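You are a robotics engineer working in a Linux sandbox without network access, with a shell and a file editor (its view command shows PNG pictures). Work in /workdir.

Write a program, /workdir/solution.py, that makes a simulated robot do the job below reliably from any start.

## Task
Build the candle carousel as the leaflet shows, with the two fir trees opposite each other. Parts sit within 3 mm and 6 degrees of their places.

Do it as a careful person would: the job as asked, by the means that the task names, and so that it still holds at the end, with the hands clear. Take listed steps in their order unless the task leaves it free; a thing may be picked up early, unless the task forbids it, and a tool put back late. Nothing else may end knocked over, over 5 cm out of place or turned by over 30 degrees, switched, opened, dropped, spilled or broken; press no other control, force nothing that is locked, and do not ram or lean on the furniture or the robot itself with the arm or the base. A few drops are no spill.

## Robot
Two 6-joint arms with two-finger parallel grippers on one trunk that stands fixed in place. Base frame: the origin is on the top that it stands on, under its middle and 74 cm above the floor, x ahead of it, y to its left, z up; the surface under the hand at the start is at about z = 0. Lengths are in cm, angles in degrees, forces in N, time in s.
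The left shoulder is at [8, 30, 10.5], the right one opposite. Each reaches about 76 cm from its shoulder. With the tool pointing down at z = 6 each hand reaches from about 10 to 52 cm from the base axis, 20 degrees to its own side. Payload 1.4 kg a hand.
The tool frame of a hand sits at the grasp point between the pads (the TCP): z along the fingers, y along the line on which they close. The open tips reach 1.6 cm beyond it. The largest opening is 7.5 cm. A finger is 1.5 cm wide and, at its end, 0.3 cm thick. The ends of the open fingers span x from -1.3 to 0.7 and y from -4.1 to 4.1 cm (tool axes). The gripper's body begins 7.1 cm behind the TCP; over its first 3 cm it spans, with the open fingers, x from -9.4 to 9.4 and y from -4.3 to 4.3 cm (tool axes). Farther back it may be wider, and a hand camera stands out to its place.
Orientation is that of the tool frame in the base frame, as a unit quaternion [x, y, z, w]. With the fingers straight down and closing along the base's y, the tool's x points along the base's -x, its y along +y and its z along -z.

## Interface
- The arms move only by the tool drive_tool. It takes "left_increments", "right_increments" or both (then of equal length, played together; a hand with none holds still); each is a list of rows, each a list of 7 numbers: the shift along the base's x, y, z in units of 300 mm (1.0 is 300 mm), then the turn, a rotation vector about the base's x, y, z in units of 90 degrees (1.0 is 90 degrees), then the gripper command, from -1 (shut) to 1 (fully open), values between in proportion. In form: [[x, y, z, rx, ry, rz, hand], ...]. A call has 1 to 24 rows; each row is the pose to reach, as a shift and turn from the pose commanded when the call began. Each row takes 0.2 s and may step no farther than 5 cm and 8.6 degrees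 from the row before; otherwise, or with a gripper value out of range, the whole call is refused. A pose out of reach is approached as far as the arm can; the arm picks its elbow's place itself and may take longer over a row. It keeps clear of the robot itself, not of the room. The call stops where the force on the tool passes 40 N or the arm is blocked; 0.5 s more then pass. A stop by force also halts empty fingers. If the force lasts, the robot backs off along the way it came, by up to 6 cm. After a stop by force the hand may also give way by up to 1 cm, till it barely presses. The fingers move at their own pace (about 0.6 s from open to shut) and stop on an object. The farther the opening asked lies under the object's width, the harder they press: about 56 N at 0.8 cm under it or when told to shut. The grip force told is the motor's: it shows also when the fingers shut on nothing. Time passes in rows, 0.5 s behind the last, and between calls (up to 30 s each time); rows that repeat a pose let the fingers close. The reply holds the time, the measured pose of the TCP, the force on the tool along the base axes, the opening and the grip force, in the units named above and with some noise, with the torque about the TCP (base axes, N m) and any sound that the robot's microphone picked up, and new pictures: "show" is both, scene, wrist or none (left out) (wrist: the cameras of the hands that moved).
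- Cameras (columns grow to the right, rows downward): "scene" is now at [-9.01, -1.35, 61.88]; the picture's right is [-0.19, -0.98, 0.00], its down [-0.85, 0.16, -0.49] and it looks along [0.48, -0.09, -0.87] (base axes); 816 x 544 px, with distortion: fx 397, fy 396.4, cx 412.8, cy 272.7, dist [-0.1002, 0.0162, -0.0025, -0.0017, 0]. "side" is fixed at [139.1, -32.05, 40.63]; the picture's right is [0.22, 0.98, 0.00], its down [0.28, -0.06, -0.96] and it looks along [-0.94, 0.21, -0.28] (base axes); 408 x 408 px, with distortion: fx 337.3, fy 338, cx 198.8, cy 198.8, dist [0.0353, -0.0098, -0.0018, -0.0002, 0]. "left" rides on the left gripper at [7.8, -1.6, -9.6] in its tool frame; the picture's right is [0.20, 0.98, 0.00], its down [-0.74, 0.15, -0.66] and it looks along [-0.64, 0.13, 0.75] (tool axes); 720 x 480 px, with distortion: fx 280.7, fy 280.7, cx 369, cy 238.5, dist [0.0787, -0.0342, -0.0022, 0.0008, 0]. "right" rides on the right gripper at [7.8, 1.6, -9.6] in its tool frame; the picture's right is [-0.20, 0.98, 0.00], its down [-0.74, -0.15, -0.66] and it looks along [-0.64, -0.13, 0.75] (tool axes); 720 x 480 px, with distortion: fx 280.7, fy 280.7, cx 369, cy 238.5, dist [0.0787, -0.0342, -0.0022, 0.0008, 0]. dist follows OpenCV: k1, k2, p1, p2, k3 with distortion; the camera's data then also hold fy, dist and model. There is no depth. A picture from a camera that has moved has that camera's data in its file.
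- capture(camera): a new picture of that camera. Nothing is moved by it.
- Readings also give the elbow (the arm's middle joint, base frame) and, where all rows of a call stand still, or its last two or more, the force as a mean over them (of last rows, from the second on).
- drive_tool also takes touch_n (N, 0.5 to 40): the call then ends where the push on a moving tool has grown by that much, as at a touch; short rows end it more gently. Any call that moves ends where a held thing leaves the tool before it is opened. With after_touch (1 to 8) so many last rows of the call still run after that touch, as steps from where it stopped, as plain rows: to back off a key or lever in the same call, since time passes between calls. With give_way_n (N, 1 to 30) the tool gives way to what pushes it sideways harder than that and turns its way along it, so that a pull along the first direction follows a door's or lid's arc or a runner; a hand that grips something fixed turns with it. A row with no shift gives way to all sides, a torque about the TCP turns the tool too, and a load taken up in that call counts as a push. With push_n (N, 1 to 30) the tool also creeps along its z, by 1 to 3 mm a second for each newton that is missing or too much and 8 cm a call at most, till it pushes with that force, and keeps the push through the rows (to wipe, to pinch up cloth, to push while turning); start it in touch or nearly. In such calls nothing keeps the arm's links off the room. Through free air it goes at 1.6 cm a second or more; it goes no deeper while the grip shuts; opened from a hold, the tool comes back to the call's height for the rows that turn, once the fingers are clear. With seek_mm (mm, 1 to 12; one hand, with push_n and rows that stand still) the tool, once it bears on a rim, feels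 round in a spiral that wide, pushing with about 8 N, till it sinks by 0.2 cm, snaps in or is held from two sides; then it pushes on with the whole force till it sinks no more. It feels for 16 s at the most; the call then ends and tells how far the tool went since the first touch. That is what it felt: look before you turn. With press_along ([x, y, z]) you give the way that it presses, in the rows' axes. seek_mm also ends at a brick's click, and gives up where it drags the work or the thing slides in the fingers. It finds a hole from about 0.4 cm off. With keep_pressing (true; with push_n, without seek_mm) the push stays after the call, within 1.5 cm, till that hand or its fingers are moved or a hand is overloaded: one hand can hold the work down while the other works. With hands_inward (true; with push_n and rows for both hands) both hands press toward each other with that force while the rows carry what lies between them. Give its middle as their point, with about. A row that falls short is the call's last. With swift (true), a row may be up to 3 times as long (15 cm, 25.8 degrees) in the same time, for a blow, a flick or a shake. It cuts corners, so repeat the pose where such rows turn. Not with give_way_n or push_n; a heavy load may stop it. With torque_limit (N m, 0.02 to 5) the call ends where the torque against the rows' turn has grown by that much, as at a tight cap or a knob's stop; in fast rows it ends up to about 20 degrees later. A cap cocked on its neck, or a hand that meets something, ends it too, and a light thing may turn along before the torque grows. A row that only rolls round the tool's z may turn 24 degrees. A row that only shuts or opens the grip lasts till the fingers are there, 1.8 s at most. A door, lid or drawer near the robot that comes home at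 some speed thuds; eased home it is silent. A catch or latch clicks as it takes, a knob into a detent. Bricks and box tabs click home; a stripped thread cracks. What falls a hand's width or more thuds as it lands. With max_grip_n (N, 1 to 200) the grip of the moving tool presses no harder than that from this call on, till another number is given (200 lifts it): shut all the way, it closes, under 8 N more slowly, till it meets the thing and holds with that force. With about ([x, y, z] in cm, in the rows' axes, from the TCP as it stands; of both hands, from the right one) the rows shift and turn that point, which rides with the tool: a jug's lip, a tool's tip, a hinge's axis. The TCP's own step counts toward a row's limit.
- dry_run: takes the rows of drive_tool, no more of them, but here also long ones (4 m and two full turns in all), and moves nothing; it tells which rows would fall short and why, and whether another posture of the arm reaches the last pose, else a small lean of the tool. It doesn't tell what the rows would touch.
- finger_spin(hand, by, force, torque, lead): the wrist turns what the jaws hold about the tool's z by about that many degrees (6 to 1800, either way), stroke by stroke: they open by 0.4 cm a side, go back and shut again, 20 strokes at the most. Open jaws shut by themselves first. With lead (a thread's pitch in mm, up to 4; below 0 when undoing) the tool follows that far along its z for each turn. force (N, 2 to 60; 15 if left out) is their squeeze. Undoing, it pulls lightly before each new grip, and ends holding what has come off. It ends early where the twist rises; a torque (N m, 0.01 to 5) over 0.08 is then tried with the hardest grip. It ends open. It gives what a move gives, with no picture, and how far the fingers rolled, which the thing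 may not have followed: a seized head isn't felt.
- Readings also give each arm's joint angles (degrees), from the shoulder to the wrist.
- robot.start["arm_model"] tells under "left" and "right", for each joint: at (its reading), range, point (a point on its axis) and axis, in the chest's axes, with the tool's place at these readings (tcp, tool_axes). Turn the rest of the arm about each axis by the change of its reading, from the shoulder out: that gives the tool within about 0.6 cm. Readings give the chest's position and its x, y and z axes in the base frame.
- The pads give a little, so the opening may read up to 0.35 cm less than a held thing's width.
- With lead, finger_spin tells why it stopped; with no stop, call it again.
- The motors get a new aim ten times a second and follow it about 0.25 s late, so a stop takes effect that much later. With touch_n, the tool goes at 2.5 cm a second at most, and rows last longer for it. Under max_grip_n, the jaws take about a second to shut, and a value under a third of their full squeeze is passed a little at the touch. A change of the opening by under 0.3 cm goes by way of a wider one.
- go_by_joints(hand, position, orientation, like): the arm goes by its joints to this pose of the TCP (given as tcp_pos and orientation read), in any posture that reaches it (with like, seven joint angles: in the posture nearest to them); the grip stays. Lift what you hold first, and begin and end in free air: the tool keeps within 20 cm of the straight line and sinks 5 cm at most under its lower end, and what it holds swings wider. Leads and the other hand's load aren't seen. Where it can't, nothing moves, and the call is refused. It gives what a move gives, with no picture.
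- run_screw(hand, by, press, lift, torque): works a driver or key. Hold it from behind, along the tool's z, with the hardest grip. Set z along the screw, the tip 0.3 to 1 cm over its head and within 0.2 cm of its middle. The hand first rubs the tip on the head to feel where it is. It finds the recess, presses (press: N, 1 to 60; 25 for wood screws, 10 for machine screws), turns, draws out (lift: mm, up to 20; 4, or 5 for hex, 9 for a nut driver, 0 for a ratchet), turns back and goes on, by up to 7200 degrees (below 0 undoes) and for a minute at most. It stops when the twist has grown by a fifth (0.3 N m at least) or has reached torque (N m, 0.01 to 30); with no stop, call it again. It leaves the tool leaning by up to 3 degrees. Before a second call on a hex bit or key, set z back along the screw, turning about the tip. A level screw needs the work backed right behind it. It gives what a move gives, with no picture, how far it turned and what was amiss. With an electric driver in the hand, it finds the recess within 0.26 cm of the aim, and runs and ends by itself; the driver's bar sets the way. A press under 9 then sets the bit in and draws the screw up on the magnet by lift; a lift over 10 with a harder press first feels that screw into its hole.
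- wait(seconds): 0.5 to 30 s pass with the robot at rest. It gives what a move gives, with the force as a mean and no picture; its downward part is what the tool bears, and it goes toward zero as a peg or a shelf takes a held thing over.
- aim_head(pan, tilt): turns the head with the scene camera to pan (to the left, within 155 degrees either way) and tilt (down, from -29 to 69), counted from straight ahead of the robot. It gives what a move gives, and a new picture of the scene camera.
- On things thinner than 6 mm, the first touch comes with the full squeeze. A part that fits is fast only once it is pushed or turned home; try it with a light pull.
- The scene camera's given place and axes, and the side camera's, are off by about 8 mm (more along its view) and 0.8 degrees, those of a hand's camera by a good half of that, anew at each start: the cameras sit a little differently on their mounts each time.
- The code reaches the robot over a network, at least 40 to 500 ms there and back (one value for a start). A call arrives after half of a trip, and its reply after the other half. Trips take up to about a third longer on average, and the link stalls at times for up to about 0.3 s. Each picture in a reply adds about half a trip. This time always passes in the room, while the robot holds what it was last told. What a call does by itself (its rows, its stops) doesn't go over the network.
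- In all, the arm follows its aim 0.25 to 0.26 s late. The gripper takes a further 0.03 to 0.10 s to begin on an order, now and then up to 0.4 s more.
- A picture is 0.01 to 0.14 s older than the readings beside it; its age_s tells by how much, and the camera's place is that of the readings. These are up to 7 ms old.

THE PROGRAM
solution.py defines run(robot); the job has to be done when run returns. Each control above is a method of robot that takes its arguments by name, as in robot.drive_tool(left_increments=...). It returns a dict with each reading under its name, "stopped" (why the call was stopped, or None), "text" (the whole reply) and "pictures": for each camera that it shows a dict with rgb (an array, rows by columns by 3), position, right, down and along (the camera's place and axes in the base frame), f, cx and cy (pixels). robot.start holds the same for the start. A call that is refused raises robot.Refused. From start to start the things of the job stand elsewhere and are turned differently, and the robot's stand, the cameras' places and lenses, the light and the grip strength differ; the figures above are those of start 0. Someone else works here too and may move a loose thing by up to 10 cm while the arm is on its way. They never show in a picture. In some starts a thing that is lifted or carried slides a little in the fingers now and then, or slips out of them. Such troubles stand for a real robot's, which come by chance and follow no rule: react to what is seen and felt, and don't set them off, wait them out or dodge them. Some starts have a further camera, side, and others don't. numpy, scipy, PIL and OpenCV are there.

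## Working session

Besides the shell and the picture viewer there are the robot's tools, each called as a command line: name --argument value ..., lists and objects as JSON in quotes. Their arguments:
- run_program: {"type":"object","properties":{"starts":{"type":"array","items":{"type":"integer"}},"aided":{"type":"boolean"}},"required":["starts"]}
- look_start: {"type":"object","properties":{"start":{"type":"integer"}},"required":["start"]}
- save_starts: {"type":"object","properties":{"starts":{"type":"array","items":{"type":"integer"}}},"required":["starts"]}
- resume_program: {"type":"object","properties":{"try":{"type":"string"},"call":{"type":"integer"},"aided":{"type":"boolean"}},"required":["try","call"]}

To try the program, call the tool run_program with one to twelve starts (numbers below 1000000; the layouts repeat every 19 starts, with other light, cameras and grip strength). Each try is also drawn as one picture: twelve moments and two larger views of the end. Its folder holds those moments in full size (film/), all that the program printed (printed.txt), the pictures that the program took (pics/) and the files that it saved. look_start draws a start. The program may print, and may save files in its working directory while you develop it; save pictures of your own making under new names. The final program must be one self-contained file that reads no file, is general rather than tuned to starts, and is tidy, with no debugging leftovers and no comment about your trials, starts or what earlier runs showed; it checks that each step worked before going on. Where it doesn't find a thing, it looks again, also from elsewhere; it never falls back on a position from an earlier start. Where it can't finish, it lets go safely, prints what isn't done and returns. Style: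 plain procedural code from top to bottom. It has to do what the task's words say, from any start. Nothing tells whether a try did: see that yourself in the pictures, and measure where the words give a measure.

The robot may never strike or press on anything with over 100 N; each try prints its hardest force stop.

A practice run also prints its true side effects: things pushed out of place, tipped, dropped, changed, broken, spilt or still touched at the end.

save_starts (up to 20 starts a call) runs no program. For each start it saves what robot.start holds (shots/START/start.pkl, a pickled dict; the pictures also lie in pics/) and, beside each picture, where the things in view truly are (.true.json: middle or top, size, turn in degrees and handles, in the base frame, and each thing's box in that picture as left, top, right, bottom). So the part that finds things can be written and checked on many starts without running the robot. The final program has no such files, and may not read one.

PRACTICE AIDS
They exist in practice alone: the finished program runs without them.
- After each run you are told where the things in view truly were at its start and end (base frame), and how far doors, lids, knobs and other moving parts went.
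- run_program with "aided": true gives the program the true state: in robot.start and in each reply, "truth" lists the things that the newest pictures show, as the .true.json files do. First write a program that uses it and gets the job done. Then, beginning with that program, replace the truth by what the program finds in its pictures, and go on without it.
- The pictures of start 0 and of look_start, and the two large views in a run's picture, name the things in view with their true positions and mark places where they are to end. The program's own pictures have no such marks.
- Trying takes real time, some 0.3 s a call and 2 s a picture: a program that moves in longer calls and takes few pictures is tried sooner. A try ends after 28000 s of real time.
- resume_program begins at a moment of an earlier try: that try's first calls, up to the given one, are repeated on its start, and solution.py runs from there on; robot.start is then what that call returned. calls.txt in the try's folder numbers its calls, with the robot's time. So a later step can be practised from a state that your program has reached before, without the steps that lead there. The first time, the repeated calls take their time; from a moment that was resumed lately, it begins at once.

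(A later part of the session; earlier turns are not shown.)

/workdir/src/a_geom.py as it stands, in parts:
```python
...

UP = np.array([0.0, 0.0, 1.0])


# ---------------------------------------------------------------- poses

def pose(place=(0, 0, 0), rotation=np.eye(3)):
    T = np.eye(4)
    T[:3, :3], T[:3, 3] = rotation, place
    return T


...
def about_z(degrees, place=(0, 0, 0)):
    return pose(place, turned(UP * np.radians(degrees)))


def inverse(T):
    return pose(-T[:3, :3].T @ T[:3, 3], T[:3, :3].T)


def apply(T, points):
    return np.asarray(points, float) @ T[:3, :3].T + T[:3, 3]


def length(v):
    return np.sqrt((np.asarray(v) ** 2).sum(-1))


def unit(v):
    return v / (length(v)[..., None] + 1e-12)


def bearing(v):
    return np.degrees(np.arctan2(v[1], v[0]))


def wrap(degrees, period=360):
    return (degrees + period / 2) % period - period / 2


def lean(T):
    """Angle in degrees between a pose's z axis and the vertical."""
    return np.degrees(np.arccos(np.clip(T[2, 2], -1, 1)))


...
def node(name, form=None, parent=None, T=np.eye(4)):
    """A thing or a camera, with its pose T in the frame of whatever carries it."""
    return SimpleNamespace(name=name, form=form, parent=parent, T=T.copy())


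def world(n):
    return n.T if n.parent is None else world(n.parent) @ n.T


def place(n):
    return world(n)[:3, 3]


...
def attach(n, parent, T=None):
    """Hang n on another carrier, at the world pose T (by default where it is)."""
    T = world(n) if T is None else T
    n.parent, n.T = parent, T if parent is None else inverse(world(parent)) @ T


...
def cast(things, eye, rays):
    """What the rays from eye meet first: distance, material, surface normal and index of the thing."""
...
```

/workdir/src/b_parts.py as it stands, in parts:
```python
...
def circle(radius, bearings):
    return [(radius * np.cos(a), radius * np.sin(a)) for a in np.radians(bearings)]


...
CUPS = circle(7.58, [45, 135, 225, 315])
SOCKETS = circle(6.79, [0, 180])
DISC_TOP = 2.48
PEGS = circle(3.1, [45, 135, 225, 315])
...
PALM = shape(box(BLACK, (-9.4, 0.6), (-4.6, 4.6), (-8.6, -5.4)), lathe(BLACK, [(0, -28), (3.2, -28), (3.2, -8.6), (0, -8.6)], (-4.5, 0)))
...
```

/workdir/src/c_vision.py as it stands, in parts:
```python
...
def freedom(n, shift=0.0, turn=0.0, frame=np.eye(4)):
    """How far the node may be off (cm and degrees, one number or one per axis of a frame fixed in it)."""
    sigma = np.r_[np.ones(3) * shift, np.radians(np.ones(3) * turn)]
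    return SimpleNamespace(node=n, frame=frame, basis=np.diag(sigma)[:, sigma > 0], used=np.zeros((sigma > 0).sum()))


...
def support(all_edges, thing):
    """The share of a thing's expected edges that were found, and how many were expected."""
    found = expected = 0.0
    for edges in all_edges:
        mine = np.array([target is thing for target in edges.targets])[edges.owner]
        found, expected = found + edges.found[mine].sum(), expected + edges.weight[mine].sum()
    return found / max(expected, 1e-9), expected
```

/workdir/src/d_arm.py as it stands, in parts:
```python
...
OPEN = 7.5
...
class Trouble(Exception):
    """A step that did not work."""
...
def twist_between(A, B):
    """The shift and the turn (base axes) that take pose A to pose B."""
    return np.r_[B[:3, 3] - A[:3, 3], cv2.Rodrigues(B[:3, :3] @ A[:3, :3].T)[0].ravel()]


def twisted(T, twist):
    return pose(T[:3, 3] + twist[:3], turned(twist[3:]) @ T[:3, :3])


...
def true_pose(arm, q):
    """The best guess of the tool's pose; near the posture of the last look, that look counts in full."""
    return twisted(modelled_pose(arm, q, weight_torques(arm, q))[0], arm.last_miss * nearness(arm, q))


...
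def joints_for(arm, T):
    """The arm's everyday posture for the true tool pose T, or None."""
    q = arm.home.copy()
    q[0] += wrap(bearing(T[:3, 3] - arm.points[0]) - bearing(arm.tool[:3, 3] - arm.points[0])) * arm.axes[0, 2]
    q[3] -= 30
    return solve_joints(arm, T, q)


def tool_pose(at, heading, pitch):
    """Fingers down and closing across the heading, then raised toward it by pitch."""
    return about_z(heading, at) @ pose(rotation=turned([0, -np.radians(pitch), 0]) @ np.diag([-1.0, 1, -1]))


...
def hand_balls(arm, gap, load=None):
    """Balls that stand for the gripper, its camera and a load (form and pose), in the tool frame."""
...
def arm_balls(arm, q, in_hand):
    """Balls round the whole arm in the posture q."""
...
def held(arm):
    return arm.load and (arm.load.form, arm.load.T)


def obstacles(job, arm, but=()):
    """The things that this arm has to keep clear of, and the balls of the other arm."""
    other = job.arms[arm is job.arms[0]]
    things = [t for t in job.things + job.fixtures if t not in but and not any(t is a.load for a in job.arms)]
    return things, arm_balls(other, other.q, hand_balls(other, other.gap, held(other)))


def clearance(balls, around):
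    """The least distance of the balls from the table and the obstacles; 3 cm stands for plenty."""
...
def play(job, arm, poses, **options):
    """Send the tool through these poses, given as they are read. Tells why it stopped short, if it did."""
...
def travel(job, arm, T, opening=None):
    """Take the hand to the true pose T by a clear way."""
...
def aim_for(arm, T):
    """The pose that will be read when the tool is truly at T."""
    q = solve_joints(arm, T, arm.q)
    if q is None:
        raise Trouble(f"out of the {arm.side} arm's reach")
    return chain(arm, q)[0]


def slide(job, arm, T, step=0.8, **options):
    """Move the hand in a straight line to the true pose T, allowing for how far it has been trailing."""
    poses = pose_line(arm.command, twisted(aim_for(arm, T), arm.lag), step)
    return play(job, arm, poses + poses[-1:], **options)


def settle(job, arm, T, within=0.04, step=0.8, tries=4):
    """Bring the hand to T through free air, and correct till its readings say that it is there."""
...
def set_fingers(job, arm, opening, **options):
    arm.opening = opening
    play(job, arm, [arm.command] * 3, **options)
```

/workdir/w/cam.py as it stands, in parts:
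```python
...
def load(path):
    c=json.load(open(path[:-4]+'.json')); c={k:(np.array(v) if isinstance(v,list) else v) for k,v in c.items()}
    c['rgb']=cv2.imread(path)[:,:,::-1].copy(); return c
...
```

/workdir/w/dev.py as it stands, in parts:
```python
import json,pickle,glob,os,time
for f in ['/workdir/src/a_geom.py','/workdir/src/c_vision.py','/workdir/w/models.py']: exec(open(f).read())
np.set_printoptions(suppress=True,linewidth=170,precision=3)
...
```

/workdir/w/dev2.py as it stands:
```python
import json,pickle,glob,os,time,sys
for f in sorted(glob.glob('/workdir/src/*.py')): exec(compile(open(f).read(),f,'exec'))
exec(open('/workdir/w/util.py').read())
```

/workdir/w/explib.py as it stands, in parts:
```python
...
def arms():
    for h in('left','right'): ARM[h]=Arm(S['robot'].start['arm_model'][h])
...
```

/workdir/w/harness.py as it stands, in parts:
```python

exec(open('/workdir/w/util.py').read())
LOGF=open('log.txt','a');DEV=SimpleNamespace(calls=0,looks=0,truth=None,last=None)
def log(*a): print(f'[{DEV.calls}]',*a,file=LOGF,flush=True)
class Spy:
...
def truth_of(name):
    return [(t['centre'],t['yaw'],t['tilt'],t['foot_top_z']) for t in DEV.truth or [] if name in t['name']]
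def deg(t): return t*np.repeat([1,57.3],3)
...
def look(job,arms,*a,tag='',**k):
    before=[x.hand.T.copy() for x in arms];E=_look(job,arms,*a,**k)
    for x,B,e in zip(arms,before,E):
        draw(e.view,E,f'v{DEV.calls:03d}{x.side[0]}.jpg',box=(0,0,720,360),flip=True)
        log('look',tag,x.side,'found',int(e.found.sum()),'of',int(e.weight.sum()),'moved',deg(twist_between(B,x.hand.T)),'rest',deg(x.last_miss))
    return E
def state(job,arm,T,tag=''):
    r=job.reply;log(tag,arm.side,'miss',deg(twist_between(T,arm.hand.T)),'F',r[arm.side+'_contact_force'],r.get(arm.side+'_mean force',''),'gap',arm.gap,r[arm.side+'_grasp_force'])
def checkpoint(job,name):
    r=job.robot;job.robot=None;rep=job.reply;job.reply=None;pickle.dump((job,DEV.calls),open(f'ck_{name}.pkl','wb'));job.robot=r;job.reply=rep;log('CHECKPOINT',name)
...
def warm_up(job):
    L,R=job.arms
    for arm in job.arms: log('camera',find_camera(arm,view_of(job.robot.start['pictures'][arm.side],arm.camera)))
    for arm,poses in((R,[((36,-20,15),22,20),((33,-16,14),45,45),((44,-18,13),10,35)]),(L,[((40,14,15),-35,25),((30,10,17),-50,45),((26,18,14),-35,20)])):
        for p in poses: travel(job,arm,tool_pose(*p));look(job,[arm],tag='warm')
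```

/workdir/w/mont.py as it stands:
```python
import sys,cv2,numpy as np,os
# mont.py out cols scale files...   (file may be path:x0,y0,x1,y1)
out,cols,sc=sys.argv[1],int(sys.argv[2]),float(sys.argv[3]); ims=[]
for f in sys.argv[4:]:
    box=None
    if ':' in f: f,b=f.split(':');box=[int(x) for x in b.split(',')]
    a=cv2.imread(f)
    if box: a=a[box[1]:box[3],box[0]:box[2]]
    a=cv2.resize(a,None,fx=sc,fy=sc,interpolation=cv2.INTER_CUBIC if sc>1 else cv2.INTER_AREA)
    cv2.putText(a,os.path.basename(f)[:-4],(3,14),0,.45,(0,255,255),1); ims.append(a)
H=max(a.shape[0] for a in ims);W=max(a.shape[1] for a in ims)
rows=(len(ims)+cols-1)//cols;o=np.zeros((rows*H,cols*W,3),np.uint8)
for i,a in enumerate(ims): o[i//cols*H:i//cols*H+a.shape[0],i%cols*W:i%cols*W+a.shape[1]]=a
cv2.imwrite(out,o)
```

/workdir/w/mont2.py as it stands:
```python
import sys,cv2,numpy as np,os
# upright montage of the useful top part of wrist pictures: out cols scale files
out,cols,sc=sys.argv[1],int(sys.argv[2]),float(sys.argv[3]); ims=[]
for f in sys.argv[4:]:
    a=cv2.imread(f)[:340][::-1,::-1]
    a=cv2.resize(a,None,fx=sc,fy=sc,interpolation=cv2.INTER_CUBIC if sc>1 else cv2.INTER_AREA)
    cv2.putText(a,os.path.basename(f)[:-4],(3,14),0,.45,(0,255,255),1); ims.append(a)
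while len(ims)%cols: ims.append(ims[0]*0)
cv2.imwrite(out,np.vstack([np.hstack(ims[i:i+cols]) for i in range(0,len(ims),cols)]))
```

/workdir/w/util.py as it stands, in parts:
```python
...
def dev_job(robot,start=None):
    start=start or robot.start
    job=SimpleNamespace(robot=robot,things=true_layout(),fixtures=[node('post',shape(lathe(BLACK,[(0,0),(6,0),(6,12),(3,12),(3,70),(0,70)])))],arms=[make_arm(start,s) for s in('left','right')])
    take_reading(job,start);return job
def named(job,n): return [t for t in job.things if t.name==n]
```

```bash
cd /workdir && cat runs/008_start1/log.txt
```

```text
[0] camera True
[0] camera True
[2] look warm right found 789 of 1351 moved [-0.09  0.01  0.24 -0.83 -2.21  4.18] rest [-0.   -0.01 -0.01  0.   -0.02  0.02]
[4] look warm right found 812 of 1392 moved [ 0.01 -0.07  0.27 -0.42 -0.76 -0.39] rest [-0.01 -0.05  0.01 -0.09 -0.02 -0.13]
[6] look warm right found 729 of 1174 moved [-0.11  0.24 -0.04 -0.04  0.04  0.37] rest [-0.06  0.08  0.01 -0.05  0.01  0.23]
[8] look warm left found 534 of 958 moved [-0.09 -0.38  0.49  0.96 -3.66 -1.84] rest [-0.01 -0.   -0.01  0.   -0.04 -0.  ]
[10] look warm left found 561 of 978 moved [-0.23 -0.12  0.58 -0.03 -0.81  0.09] rest [-0.06 -0.01  0.    0.09 -0.05  0.03]
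[12] look warm left found 830 of 1495 moved [-0.04 -0.13  0.03 -0.05 -0.17 -0.18] rest [-0.04 -0.06 -0.01  0.06 -0.08 -0.11]
[14] look  left found 626 of 1140 moved [-0.09  0.07 -0.08  0.15 -0.02  0.11] rest [-0.05  0.01 -0.04  0.1  -0.05  0.06]
[17] look pre right found 889 of 1523 moved [ 0.07  0.11 -0.03 -0.6  -0.18  0.33] rest [ 0.03 -0.01  0.02 -0.16 -0.12  0.28]
[22] look at right found 887 of 1500 moved [ 0.01 -0.   -0.02 -0.13  0.01  0.07] rest [ 0.02 -0.01  0.   -0.16 -0.07  0.24]
[26] at right miss [-0.01  0.05  0.01 -0.02  0.1  -0.01] F [1.3, 0.8, 0.4]  gap 4.01 0.0
[27] shut right miss [-0.06 -0.03 -0.07  0.   -0.07  0.1 ] F [-0.1, -2.1, 0.2] [0.15, 0.07, -0.34] gap 1.39 29.7
[27] [ 6.46 -0.02  4.6 ] [([23.4, -2.9, 9.3], 135.0, 0, [0.7, 17.8])]
[28] lift right miss [-0.1  -0.09 -0.39 -0.2  -0.    0.12] F [0.5, 1.0, -3.1]  gap 1.39 30.0
[29] lift right miss [-0.06 -0.14 -0.36 -0.29  0.07  0.01] F [-0.3, 1.1, -1.2]  gap 1.39 30.3
[30] lift right miss [-0.13 -0.26 -0.5  -0.55  0.28  0.  ] F [-1.0, 0.6, -1.8]  gap 1.39 29.8
[31] look held right found 821 of 1416 moved [ 0.05 -0.07 -0.09  0.15 -0.02  0.06] rest [ 0.05 -0.06 -0.06  0.01 -0.07  0.22]
[31] [-0.05  0.07  0.08 -0.15 -0.74  0.14] [([23.3, -3.0, 12.3], 135.0, 0, [3.7, 20.8])]
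[38] over right miss [ 0.06  0.06  0.04  0.09 -0.18 -0.08] F [-1.2, -0.7, -1.5]  gap 1.38 29.2
[40] look over right found 482 of 774 moved [-0.05  0.01 -0.    0.04  0.13 -0.31] rest [-0.02  0.   -0.    0.05  0.07 -0.21]
[40] look over left found 744 of 1409 moved [ 0.01 -0.05 -0.01 -0.05  0.05 -0.1 ] rest [-0.01 -0.02 -0.02  0.02 -0.   -0.04]
[40] [ 0.34 -0.02 -0.23  3.41  2.29  2.09] est [40.97 -9.85 16.23] [([41.0, -9.9, 16.2], 106.0, 2, [7.5, 25.0])]
[43] over right miss [ 0.03 -0.02  0.01 -0.08  0.17  0.11] F [1.5, 1.5, 0.0]  gap 1.38 29.0
[45] look over right found 581 of 956 moved [-0.03  0.08  0.    0.02 -0.07  0.16] rest [-0.04  0.06 -0.    0.04 -0.01 -0.03]
[45] look over left found 729 of 1355 moved [ 0.01  0.   -0.   -0.07 -0.05  0.09] rest [-0.01 -0.01 -0.02 -0.03 -0.03  0.04]
[45] [-0.  0.  0.  0. -0. -0.] est [41.   -9.84 13.95] [([41.0, -9.8, 14.0], 106.0, 0, [5.4, 22.5])]
[49] over right miss [-0.05 -0.02 -0.05 -0.18 -0.02 -0.31] F [-0.6, -0.7, -1.4]  gap 1.38 29.8
[51] look over right found 611 of 1019 moved [ 0.07 -0.16 -0.01  0.07  0.05 -0.11] rest [ 0.03 -0.08 -0.01  0.1   0.04 -0.12]
[51] look over left found 699 of 1328 moved [-0.   -0.   -0.02  0.02  0.02  0.  ] rest [-0.01 -0.01 -0.03 -0.01 -0.01  0.03]
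[51] [-0.    0.    0.    0.   -0.03  0.01] est [ 41.02 -10.07  13.58] [([41.0, -10.1, 13.6], 106.0, 0, [5.0, 22.2])]
[55] CHECKPOINT a
[56] down 0 right miss [-0.05  0.05 -0.03 -0.2   0.17  0.2 ] F [2.7, -0.1, 1.8]  gap 1.38 29.2
[57] down -0.3 right miss [ 0.02  0.08  0.13 -0.2   0.16  0.26] F [0.7, -0.3, 1.1]  gap 1.38 29.7
[58] down -0.6 right miss [ 0.01  0.08  0.1  -0.29  0.14  0.21] F [0.7, -0.1, 1.0]  gap 1.38 28.9
[59] down -0.9 right miss [ 0.01  0.07  0.09 -0.29  0.14  0.14] F [0.5, 0.0, 1.2]  gap 1.38 29.2
[60] down -1.2 right miss [ 0.02  0.06  0.09 -0.29  0.14  0.14] F [-0.7, -0.8, -0.1]  gap 1.38 29.2
[61] down -1.5 right miss [-0.    0.09  0.11 -0.34  0.14 -0.01] F [-0.4, -1.1, 0.6]  gap 1.38 28.9
[62] down -1.8 right miss [ 0.03  0.08  0.09 -0.34  0.14 -0.03] F [0.0, 0.0, 0.8]  gap 1.38 29.2
[63] down -2.1 right miss [ 0.08  0.11  0.36 -0.16 -0.19 -0.01] F [0.1, 0.0, 2.4]  gap 1.38 29.5
[64] down -2.4 right miss [ 0.19  0.13  0.64  0.09 -0.81  0.03] F [-0.6, -1.0, 2.6]  gap 1.39 29.8
[66] look in right found 789 of 1337 moved [ 0.03  0.03  0.06  0.01 -0.03 -0.04] rest [ 0.04 -0.04  0.04  0.09  0.02 -0.14]
[66] look in left found 634 of 1160 moved [-0.02 -0.01  0.    0.01 -0.08 -0.04] rest [-0.02 -0.02 -0.02 -0.   -0.08 -0.01]
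[66] est [41.23 -9.72 11.65] [([41.3, -9.7, 11.6], 106.0, 2, [2.9, 20.4])] [([41.0, -9.9, 2.8], 135.0, 0, [0.7, 4.8])]
[71] look out right found 768 of 1298 moved [ 0.   -0.    0.    0.01 -0.05 -0.03] rest [ 0.04 -0.03  0.03  0.07 -0.03 -0.14]
[71] look out left found 638 of 1171 moved [ 0.    0.    0.    0.    0.02 -0.01] rest [-0.01 -0.01 -0.02  0.   -0.05 -0.02]
[71] est [[ 0.87  0.49  0.    0.01]
 [-0.49  0.87  0.    0.  ]
 [ 0.   -0.    1.    2.41]
 [ 0.    0.    0.    1.  ]] [([41.0, -9.9, 11.7], 106.0, 0, [3.1, 20.2])] [([41.0, -9.9, 2.8], 135.0, 0, [0.7, 4.8])]
```

```bash
cd /workdir
cd runs/008_start1 && python3 ../../w/mont.py ../../w/a.png 2 0.52 v022r.jpg v031r.jpg v040r.jpg v040l.jpg v051r.jpg v071l.jpg
```

```text
(no output)
```

View /workdir/w/a.png

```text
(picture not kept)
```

```bash
cd /workdir && cat > src/g_work.py <<'E'


# ---------------------------------------------------------------- planning a grip and a view

def grip(at, width, pitches, force=25, lift=2.0, spread=1.0):
    """Where the TCP goes on a part, the part's width there, and how far it is lifted to come free."""
    return SimpleNamespace(at=np.array(at, float), width=width, pitches=pitches, force=force, lift=lift, opening=min(OPEN, width + 2 * spread))


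GRIPS = dict(
    turntable=grip((0, 0, 8.0), 1.5, (55, 60), lift=3.0),
    tree=grip((0, 0, 1.9), 2.44, (50, 45, 55), spread=0.6),
    snowman=grip((0, 0, 2.1), 2.38, (50, 45, 55), spread=0.6),
    toadstool=grip((0, 0, 1.9), 2.5, (50, 45, 55), spread=0.6),
    candle=grip((0, 0, 5.0), 1.4, (35, 25, 45), spread=0.8),
    pillar=grip((0, 0, 8.6), 1.5, (30, 40, 50), spread=0.8),
    crossbar=grip((0, 0, 1.55), 2.4, (45, 50), force=35, spread=0.7),
    hub=grip((0, 0, 4.1), 1.58, (35, 45)),
    vane=grip((1.9, 0, 2.3), 1.16, (30, 35, 40, 45, 50, 55, 60), spread=0.7, lift=1.6),
)
NOT_ROUND = ("crossbar", "vane")


def other(job, arm):
    return job.arms[arm is job.arms[0]]


def raised(T, height):
    return pose(UP * height) @ T


def backed(T, distance):
    return T @ pose((0, 0, -distance))


def heading_to(arm, point):
    return bearing(point - arm.points[0])


def headings(arm, part, T):
    """The headings from which the arm might grip the part when that is at T, the most natural first."""
    straight = heading_to(arm, T[:3, 3])
    if part.name in NOT_ROUND:
        return [straight + wrap(bearing(T[:3, 0]) - straight, 180)]
    return straight + np.array([0, 12, -12, 24, -24, 36, -36])


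def room_at(arm, poses, in_hand, around):
    """The arm's least clearance in these tool poses; far below zero if one is out of reach."""
    least = 3.0
    for T in poses:
        q = joints_for(arm, T)
        if q is None:
            return -9.0
        least = min(least, clearance(arm_balls(arm, q, in_hand), around))
    return least


def without_other_arm(job, arm, but):
    return obstacles(job, arm, but)[0], np.array([[0, 0, -99.0, 0]])


def best_of(options):
    """Of (room, plan) pairs in order of preference: the first that has about as much room as matters."""
    options = list(options)
    return max(((min(room, 1.0) - 0.02 * rank, plan) for rank, (room, plan) in enumerate(options)), key=lambda o: o[0])


def plan_carry(job, part, seat):
    """Choose the arm, the pitch, and the headings for taking the part and for setting it at its seat."""
    how, W, S = GRIPS[part.name], world(part), seat_pose(seat)
    plans = []
    for arm in sorted(job.arms, key=lambda arm: length(W[:3, 3] - arm.points[0])):
        around, in_hand = without_other_arm(job, arm, [part]), hand_balls(arm, how.opening)
        for pitch in how.pitches:
            def room(T, heading, rise):
                G = tool_pose(apply(T, how.at), heading, pitch)
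                return room_at(arm, [G, backed(G, 3.5), raised(G, rise)], in_hand, around)
            take = best_of((room(W, heading, how.lift), heading) for heading in headings(arm, part, W))
            put = best_of((room(S, heading, seat.depth + 1.5), heading) for heading in headings(arm, part, S))
            plans.append((min(take[0], 0.5) + put[0] + 3 * min(take[0], put[0], 0.2) - 0.02 * len(plans),
                          SimpleNamespace(arm=arm, pitch=pitch, take=take[1], put=put[1], room=(take[0], put[0]))))
    return max(plans, key=lambda plan: plan[0])[1]


def seen_share(view_from, points, hiding):
    sight = points - view_from
    return np.mean(cast(hiding, view_from, unit(sight))[0] > length(sight) - 0.3)


def watch(job, arm, spot, worker, poses):
    """Bring this hand's camera where it sees the spot from the side while the worker's hand is in those poses."""
    things, busy = obstacles(job, arm)[0], hand_balls(worker, worker.gap + 1.5, held(worker))
    around = things, np.vstack([arm_balls(worker, q, busy) for q in [worker.q] + [joints_for(worker, T) for T in poses] if q is not None])
    ghost = node("ghost", PALM, None, poses[0])
    hiding = things + [ghost] + [node("ghost", f.form, ghost, f.T) for f in worker.fingers]
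    first_sight = unit((spot - apply(poses[0], worker.camera.T[:3, 3])) * [1, 1, 0])
    in_hand = hand_balls(arm, OPEN)

    def merit(T):
        C = T @ arm.camera.T
        sight, local = spot - C[:3, 3], apply(inverse(C), spot)
        aside = unit(np.cross(sight, UP))
        points = spot + np.array([aside * a + UP * b - unit(sight) * 1.5 for a in (-1, 0, 1) for b in (-0.6, 0.2, 1)])
        own = [node("own", f.form, None, T @ pose((0, sign * OPEN / 2, 0))) for f, sign in zip(arm.fingers, (1, -1))]
        framed = local[2] > 0 and abs(local[0]) < 0.6 * local[2] and -0.6 * local[2] < local[1] < 0.1 * local[2]
        return framed * (2 * seen_share(C[:3, 3], points, hiding + own) + abs(aside @ first_sight)) - length(sight) / 30

    options = [(merit(arm.hand.T) + 0.15, arm.hand.T)]
    for turn in (0, 15, -15, 30, -30, 45, -45):
        for distance in (17, 21, 26, 32):
            for height in (2, 5, 9):
                heading = heading_to(arm, spot) + turn
                T = tool_pose((0, 0, 0), heading, 66 - np.degrees(np.arctan2(height, distance)))
                T[:3, 3] = spot + about_z(heading)[:3, :3] @ [-distance, 0, height] - apply(T, arm.camera.T[:3, 3])
                options.append((merit(T), T))
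    for _, T in sorted(options, key=lambda option: -option[0]):
        if room_at(arm, [T], in_hand, around) > 1.5:
            if T is not arm.hand.T or arm.opening < OPEN:
                travel(job, arm, T, OPEN)
            return
    raise Trouble(f"no place for the {arm.side} hand to watch from")


def go(job, arm, T, opening=None):
    """Travel to T; if the other arm is in the way, that goes home first."""
    try:
        q = joints_for(arm, T)
        if q is not None and clearance(arm_balls(arm, q, hand_balls(arm, OPEN)) + [0, 0, 9, 0] * np.array(0), ([], obstacles(job, arm)[1])) < 0.1:
            raise Trouble("the other arm is in the way")
        travel(job, arm, T, opening)
    except Trouble:
        idle = other(job, arm)
        travel(job, idle, true_pose(idle, idle.home))
        travel(job, arm, T, opening)


# ---------------------------------------------------------------- taking a part and setting it in

def seat_on(carrier, at, depth, turn=0.0):
    """A place for a part's origin on its carrier, and how far it slides in to get there."""
    return SimpleNamespace(carrier=carrier, T=about_z(turn, at), depth=depth)


def seat_pose(seat):
    return world(seat.carrier) @ seat.T


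def on_the_mat(part, shift=0.2):
    return freedom(part, (shift, shift, 0), (0, 0, 3 * (part.name in NOT_ROUND + ("base", "turntable", "hub"))))


def in_the_hand(arm, shift, turn):
    return freedom(arm.load, (shift, shift / 4, shift), (turn / 3, turn, turn / 3), inverse(arm.load.T))


def play_of(carrier):
    """How a part that is in place may have moved: the base slides, the turntable and the hub turn and lean."""
    if carrier is None:
        return []
    if carrier.name == "base":
        return [freedom(carrier, (0.05, 0.05, 0), (0, 0, 0.2))]
    return [freedom(carrier, 0.02, (0.6, 0.6, 4), pose((0, 0, 1)))] + play_of(carrier.parent)


def take(job, part, plan):
    arm, how = plan.arm, GRIPS[part.name]

    def grasp():
        heading = headings(arm, part, world(part))[0] if part.name in NOT_ROUND else plan.take
        return tool_pose(apply(world(part), how.at), heading, plan.pitch)

    go(job, arm, backed(grasp(), 3.5), how.opening)
    look(job, [arm], [on_the_mat(part)], tag='pre')
    settle(job, arm, grasp(), within=0.1, tries=2)
    for _ in range(3):
        look(job, [arm], [on_the_mat(part, 0.1)], tag='at')
        miss = twist_between(arm.hand.T, grasp())[:3] @ arm.hand.T[:3, :3]
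        if abs(miss[1]) < 0.07 and length(miss) < 0.15:
            break
        settle(job, arm, grasp(), within=0.06, tries=3)
    state(job, arm, grasp(), 'grasp')
    set_fingers(job, arm, 0, max_grip_n=how.force)
    state(job, arm, grasp(), 'shut')
    attach(part, arm.hand)
    part.T[1, 3] -= apply(part.T, how.at)[1]
    arm.load = part
    slide(job, arm, raised(arm.hand.T, how.lift + 0.4))
    T0 = part.T.copy()
    edges = look(job, [arm], [in_the_hand(arm, 0.2, 3)], tag='lifted')
    log('in hand', deg(twist_between(T0, part.T)), support(edges, part), 'gap', arm.gap, truth_of(part.name))


def set_in(job, plan, seat):
    arm, part, watcher = plan.arm, plan.arm.load, other(job, plan.arm)

    def aim(height):
        """The hand's pose that holds the part this high over its seat."""
        S = seat_pose(seat) @ pose((0, 0, height))
        if part.name in NOT_ROUND:
            return S @ inverse(part.T)
        toward = inverse(part.T)[:3, 1]
        return S @ about_z(plan.put + 90 - bearing(S[:3, 0]) - bearing(toward)) @ inverse(part.T)

    def miss():
        M = inverse(seat_pose(seat)) @ world(part)
        return M[:3, 3], lean(M)

    mouth = apply(seat_pose(seat), (0, 0, seat.depth))
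    watch(job, watcher, mouth, arm, [aim(seat.depth), aim(0), aim(seat.depth + 1.5), backed(aim(0), 3.5)])
    go(job, arm, aim(seat.depth + 1.5))
    for k in range(5):
        T0 = part.T.copy()
        edges = look(job, [arm, watcher], [in_the_hand(arm, *((0.25, 4) if k == 0 else (0.08, 1)))] + play_of(seat.carrier), tag='over')
        off, tilt = miss()
        log('over', off, round(tilt, 1), 'in hand', deg(twist_between(T0, part.T)), np.round(support(edges, part), 2))
        if k and length(off[:2]) < 0.06 and tilt < 1:
            break
        settle(job, arm, aim(seat.depth + 0.3), within=0.05, tries=3)
    for height in np.arange(seat.depth - 0.3, -0.7, -0.3):
        slide(job, arm, aim(height))
        state(job, arm, aim(height), f'down {height:.2f}')
    look(job, [arm, watcher], [in_the_hand(arm, 0.15, 2)] + play_of(seat.carrier), tag='in')
    log('in', miss(), truth_of(part.name))
    slide(job, arm, aim(miss()[0][2] - 0.1))
    set_fingers(job, arm, GRIPS[part.name].opening)
    arm.load = None
    attach(part, seat.carrier)
    slide(job, arm, backed(arm.hand.T, 3.5))
    edges = look(job, [arm, watcher], [freedom(part, 0.15, 2)] + play_of(seat.carrier), tag='out')
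    log('out', miss(), np.round(support(edges, part), 2), truth_of(part.name), truth_of('base'), truth_of('turntable'))


def turn_by(job, arm, part, at, width, angle):
    """Grip a part that turns on its upright axis, swing the hand round with it and let go."""
    point = apply(world(part), (0, 0, at))
    straight, around = heading_to(arm, point), without_other_arm(job, arm, [part])
    in_hand = hand_balls(arm, width + 2)
    _, (first, pitch) = best_of(
        (room_at(arm, [T for a in (0, angle / 2, angle) for G in [tool_pose(point, straight + shift + a - angle / 2, pitch)]
                       for T in (G, backed(G, 3))], in_hand, around), (straight + shift - angle / 2, pitch))
        for pitch in (35, 45, 55) for shift in (0, 15, -15))
    go(job, arm, backed(tool_pose(point, first, pitch), 3), width + 2)
    look(job, [arm], play_of(part), tag='turn')
    point = apply(world(part), (0, 0, at))
    settle(job, arm, tool_pose(point, first, pitch), within=0.08, tries=3)
    set_fingers(job, arm, 0, max_grip_n=15)
    state(job, arm, tool_pose(point, first, pitch), 'turn shut')
    swing = [twisted(aim_for(arm, tool_pose(point, first + a, pitch)), arm.lag) for a in np.linspace(0, angle, 2 + int(abs(angle) / 4))[1:]]
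    play(job, arm, swing + swing[-1:] * 2)
    state(job, arm, tool_pose(point, first + angle, pitch), 'turned')
    part.T = part.T @ about_z(angle)
    set_fingers(job, arm, width + 2)
    slide(job, arm, backed(arm.hand.T, 3))
    T0 = part.T.copy()
    look(job, [arm], play_of(part), reach=15, tag='turned')
    log('turned', angle, deg(twist_between(T0, part.T)), truth_of('turntable'), truth_of('base'))
E
cat > w/x2.py <<'E'
def carry(job,part,seat):
    plan=plan_carry(job,part,seat);log('PLAN',part.name,plan.arm.side,plan.pitch,round(plan.take),round(plan.put),np.round(plan.room,2))
    take(job,part,plan);set_in(job,plan,seat)
def run(robot):
    robot=Spy(robot);job=dev_job(robot);L,R=job.arms;warm_up(job)
    tt,=named(job,'turntable');base,=named(job,'base')
    carry(job,tt,seat_on(base,(0,0,2.41),1.68));checkpoint(job,'tt')
    figs=[named(job,'toadstool')[0],named(job,'tree')[1],named(job,'snowman')[0],named(job,'tree')[0]]
    near=heading_to(L,place(base))+180
    k0=int(np.argmin([abs(wrap(bearing(world(tt)[:2,:2]@p)-near)) for p in PEGS]))
    for k,f in enumerate(figs):
        p=PEGS[(k0+k)%4];a=wrap(near-bearing(world(tt)[:2,:2]@p))
        if abs(a)>25: turn_by(job,L,tt,15,.62,a)
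        carry(job,f,seat_on(tt,(*p,DISC_TOP),.72));checkpoint(job,f'f{k}')
E
cat > w/t14.py <<'E'
exec(open('dev2.py').read())
s=pickle.load(open('../shots/1/start.pkl','rb'));job=dev_job(None,s);L,R=job.arms
tt,=named(job,'turntable');base,=named(job,'base')
def show(part,seat):
    t=time.time();p=plan_carry(job,part,seat);print(part.name,place(part)[:2],p.arm.side,p.pitch,round(p.take),round(p.put),np.round(p.room,2),round(time.time()-t,1));attach(part,seat.carrier,seat_pose(seat))
show(tt,seat_on(base,(0,0,2.41),1.68))
for k,f in enumerate([named(job,'toadstool')[0],named(job,'tree')[1],named(job,'snowman')[0],named(job,'tree')[0]]):
    tt.T=about_z(-45-90*k,(0,0,2.41));show(f,seat_on(tt,(*PEGS[k],DISC_TOP),.72))
for c,k in zip(named(job,'candle')[::-1],(2,1,3,0)): show(c,seat_on(base,(*CUPS[k],2.5),1.3))
for c,k in zip(named(job,'pillar'),(1,0)): show(c,seat_on(base,(*SOCKETS[k],2.55),1.2))
show(named(job,'crossbar')[0],seat_on(base,(0,0,15.25),4.26))
hub,=named(job,'hub');show(hub,seat_on(tt,(0,0,15.6),1.5))
for k,v in enumerate(named(job,'vane')[3:]+named(job,'vane')[:3]):
    attach(hub,tt,about_z(210-60*k,place(hub)));show(v,seat_on(hub,(*circle(2.25,[60*k])[0],1.6),.94,60*k))
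E
cd w; export OMP_NUM_THREADS=1; python3 t14.py; ls -la --time-style=full-iso ../runs/008_start1/v002r.jpg ../runs/008_start1/v071l.jpg
```

```text
turntable [23.3 -2.8] right 55 58 30 [1. 1.] 0.8
toadstool [23.7 18.7] left 50 -33 -49 [0.47 0.47] 1.2
-rw-r--r-- 1 agent agent 209891 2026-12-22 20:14:02.142027380 +0000 ../runs/008_start1/v002r.jpg
-rw-r--r-- 1 agent agent 210066 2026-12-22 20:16:47.082035265 +0000 ../runs/008_start1/v071l.jpgTraceback (most recent call last):
  File "/workdir/w/t14.py", line 8, in <module>
    tt.T=about_z(-45-90*k,(0,0,2.41));show(f,seat_on(tt,(*PEGS[k],DISC_TOP),.72))
                                      ~~~~^^^^^^^^^^^^^^^^^^^^^^^^^^^^^^^^^^^^^^^
  File "/workdir/w/t14.py", line 5, in show
    t=time.time();p=plan_carry(job,part,seat);print(part.name,place(part)[:2],p.arm.side,p.pitch,round(p.take),round(p.put),np.round(p.room,2),round(time.time()-t,1));attach(part,seat.carrier,seat_pose(seat))
                    ~~~~~~~~~~^^^^^^^^^^^^^^^
  File "/workdir/src/g_work.py", line 74, in plan_carry
    around, in_hand = without_other_arm(job, arm, [part]), hand_balls(arm, how.opening)
                      ~~~~~~~~~~~~~~~~~^^^^^^^^^^^^^^^^^^
  File "/workdir/src/g_work.py", line 60, in without_other_arm
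    return obstacles(job, arm, but)[0], np.array([[0, 0, -99.0, 0]])
           ~~~~~~~~~^^^^^^^^^^^^^^^
  File "/workdir/src/d_arm.py", line 189, in obstacles
    things = [t for t in job.things + job.fixtures if t not in but and not any(t is a.load for a in job.arms)]
                                                      ^^^^^^^^^^^^
ValueError: The truth value of an array with more than one element is ambiguous. Use a.any() or a.all()
```

```bash
cd /workdir && python3 - <<'E'
import re,glob
for f in glob.glob('src/*.py')+['w/util.py','w/harness.py']:
    s=open(f).read().replace('SimpleNamespace(','Record(')
    if f.endswith('a_geom.py'):
        s=s.replace('''UP = np.array([0.0, 0.0, 1.0])
''','''UP = np.array([0.0, 0.0, 1.0])


class Record(SimpleNamespace):
    """A bundle of named values that equals only itself."""
    __eq__, __ne__, __hash__ = object.__eq__, object.__ne__, object.__hash__
''')
    open(f,'w').write(s)
E
cd w; export OMP_NUM_THREADS=1; python3 t14.py; cd ../runs; for d in 006_start*; do stat -c '%y %n' $d/pics/003_left.png $d/pics/014_right.png $d/log.pkl $d/film.png | cut -c12-19,36-; done; stat -c '%y %n' 008_start1/v*.jpg 008_start1/film.png | cut -c12-21,47- | tr '\n' ' '; cat 008_start1/calls.txt | awk '{printf "%s:%s ",$1,$2}'
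```

```text
turntable [23.3 -2.8] right 55 58 30 [1. 1.] 0.7
toadstool [23.7 18.7] left 50 -33 -49 [0.47 0.47] 1.0
tree [31.5 11. ] left 50 -37 -49 [0.47 0.47] 0.9
snowman [27.6 14.8] left 50 -35 -37 [0.67 0.65] 1.0
tree [35.4  7.1] left 50 -38 -49 [0.47 0.47] 0.9
candle [29. 24.] left 45 -15 -79 [1.   0.88] 1.1
candle [32.9 20.2] right 35 62 20 [1. 1.] 1.1
candle [36.8 16.3] left 35 -24 -43 [1. 1.] 0.9
candle [40.7 12.4] left 35 -27 -55 [1. 1.] 0.9
pillar [15.6  2.8] right 30 74 21 [1. 1.] 1.1
pillar [11.3  7.1] left 30 -77 -49 [1. 1.] 0.9
crossbar [24.4  8.8] left 50 -45 -45 [0.12 1.  ] 0.1
hub [59.04 -7.4 ] right 35 59 30 [0.9 1. ] 0.8
vane [ 55.57 -22.92] right 55 45 30 [-0.03  0.3 ] 0.4
vane [ 60.52 -27.87] right 55 45 30 [-0.03  0.3 ] 0.4
vane [ 65.47 -32.82] right 55 45 30 [-0.03  0.3 ] 0.4
vane [ 65.8  -12.65] right 50 45 30 [-0.11  0.36] 0.4
vane [ 70.75 -17.6 ] right 50 45 30 [-0.11  0.36] 0.4
vane [ 75.7  -22.55] right 35 45 30 [-9.    0.33] 0.4
00:00:00 006_start0/pics/003_left.png
00:00:00 006_start0/pics/014_right.png
20:03:43 006_start0/log.pkl
00:00:00 006_start0/film.png
00:00:00 006_start1/pics/003_left.png
00:00:00 006_start1/pics/014_right.png
20:03:11 006_start1/log.pkl
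00:00:00 006_start1/film.png
00:00:00 006_start2/pics/003_left.png
20:03:15 006_start2/log.pkl
00:00:00 006_start2/film.png
00:00:00 006_start3/pics/003_left.png
00:00:00 006_start3/pics/014_right.png
20:03:07 006_start3/log.pkl
00:00:00 006_start3/film.png
00:00:00 006_start5/pics/003_left.png
00:00:00 006_start5/pics/014_right.png
20:03:45 006_start5/log.pkl
00:00:00 006_start5/film.png
00:00:00 006_start6/pics/003_left.png
00:00:00 006_start6/pics/014_right.png
20:03:11 006_start6/log.pkl
00:00:00 006_start6/film.png
20:14:02.1/v002r.jpg 20:14:08.5/v004r.jpg 20:14:14.2/v006r.jpg 20:14:19.7/v008l.jpg 20:14:24.8/v010l.jpg 20:14:30.0/v012l.jpg 20:14:35.6/v014l.jpg 20:14:47.9/v017r.jpg 20:14:55.2/v022r.jpg 20:15:13.1/v031r.jpg 20:15:38.2/v040l.jpg 20:15:38.2/v040r.jpg 20:15:47.5/v045l.jpg 20:15:47.5/v045r.jpg 20:15:58.3/v051l.jpg 20:15:58.3/v051r.jpg 20:16:32.8/v066l.jpg 20:16:32.8/v066r.jpg 20:16:47.0/v071l.jpg 20:16:47.0/v071r.jpg 00:00:00.0/film.png 1:3.2 2:3.3 3:7.0 4:7.1 5:10.6 6:10.7 7:13.9 8:14.0 9:17.7 10:17.8 11:20.9 12:21.1 13:25.5 14:25.6 15:32.2 16:36.4 17:36.5 18:38.7 19:39.7 20:40.8 21:41.8 22:41.9 23:43.3 24:44.3 25:45.3 26:46.4 27:49.0 28:50.1 29:51.3 30:52.7 31:52.9 32:59.1 33:62.4 34:64.5 35:65.6 36:66.6 37:67.7 38:68.8 39:68.9 40:69.1 41:71.0 42:72.1 43:73.1 44:73.2 45:73.5 46:75.0 47:76.1 48:77.1 49:78.2 50:78.3 51:78.5 52:80.1 53:81.2 54:82.2 55:83.3 56:84.3 57:85.5 58:86.7 59:87.7 60:88.8 61:89.8 62:90.8 63:91.9 64:92.9 65:93.1 66:93.3 67:94.8 68:96.2 69:98.3 70:98.4 71:98.6 stat: cannot statx '006_start2/pics/014_right.png': No such file or directory
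```

```bash
cd /workdir/w && export OMP_NUM_THREADS=1; cat > t15.py <<'E'
exec(open('dev2.py').read())
s=pickle.load(open('../shots/1/start.pkl','rb'));job=dev_job(None,s);L,R=job.arms
V=named(job,'vane')
for v in (V[2],V[1],V[0],V[5]):
  print(place(v))
  for gx in (1.5,3.0,4.0):
    out=[]
    for heading in (45,35,25,15,5):
        for pitch in range(0,90,1):
            T=tool_pose(apply(world(v),(gx,0,2.3)),heading,pitch);q=joints_for(R,T)
            if q is not None and joints_for(R,raised(T,1.6)) is not None: out.append(f'h{heading}:p{pitch} az{q[0]:.0f} el{q[2]:.0f} camz{apply(T,(8.5,1.6,-10.45))[2]:.1f}');break
        else: out.append(f'h{heading}:none')
    print('  ',gx,' | '.join(out))
E
python3 t15.py; cd ..; python3 w/mont2.py w/a.png 2 1.05 runs/005_start7/pics/0{13,15,17,22,24,26}_right.png
```

```text
[ 75.7  -22.55   1.1 ]
   1.5 h45:p68 az-3 el29 camz-0.6 | h35:p61 az-1 el29 camz1.0 | h25:p57 az1 el30 camz2.0 | h15:p55 az3 el31 camz2.4 | h5:p54 az5 el29 camz2.7
   3.0 h45:p64 az-4 el27 camz0.3 | h35:p58 az-1 el30 camz1.7 | h25:p54 az1 el30 camz2.7 | h15:p52 az3 el31 camz3.1 | h5:p51 az4 el29 camz3.4
   4.0 h45:p62 az-4 el28 camz0.8 | h35:p56 az-2 el30 camz2.2 | h25:p52 az0 el30 camz3.1 | h15:p50 az2 el30 camz3.6 | h5:p49 az4 el28 camz3.8
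[ 70.75 -17.6    1.1 ]
   1.5 h45:p51 az4 el30 camz3.4 | h35:p47 az6 el30 camz4.3 | h25:p45 az8 el32 camz4.8 | h15:p44 az9 el32 camz5.0 | h5:p44 az11 el32 camz5.0
   3.0 h45:p48 az4 el31 camz4.1 | h35:p44 az6 el30 camz5.0 | h25:p42 az7 el31 camz5.5 | h15:p41 az9 el31 camz5.7 | h5:p41 az10 el32 camz5.7
   4.0 h45:p46 az3 el32 camz4.5 | h35:p42 az5 el30 camz5.5 | h25:p40 az7 el30 camz5.9 | h15:p39 az8 el30 camz6.2 | h5:p39 az9 el31 camz6.2
[ 65.8  -12.65   1.1 ]
   1.5 h45:p39 az12 el32 camz6.2 | h35:p37 az13 el33 camz6.6 | h25:p36 az14 el34 camz6.9 | h15:p35 az16 el31 camz7.1 | h5:p36 az17 el34 camz6.9
   3.0 h45:p36 az12 el33 camz6.9 | h35:p34 az13 el33 camz7.3 | h25:p33 az14 el34 camz7.5 | h15:p32 az15 el30 camz7.8 | h5:p33 az16 el34 camz7.5
   4.0 h45:p34 az11 el34 camz7.3 | h35:p32 az12 el33 camz7.8 | h25:p31 az13 el34 camz8.0 | h15:p31 az14 el35 camz8.0 | h5:p31 az15 el34 camz8.0
[ 65.47 -32.82   1.1 ]
   1.5 h45:p40 az-10 el31 camz5.9 | h35:p35 az-8 el30 camz7.1 | h25:p33 az-7 el34 camz7.5 | h15:p31 az-5 el33 camz8.0 | h5:p30 az-5 el32 camz8.2
   3.0 h45:p38 az-10 el33 camz6.4 | h35:p33 az-9 el32 camz7.5 | h25:p30 az-7 el30 camz8.2 | h15:p29 az-6 el33 camz8.4 | h5:p28 az-6 el33 camz8.6
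   4.0 h45:p36 az-11 el33 camz6.9 | h35:p31 az-9 el30 camz8.0 | h25:p29 az-8 el33 camz8.4 | h15:p28 az-7 el36 camz8.6 | h5:p27 az-6 el35 camz8.9
```

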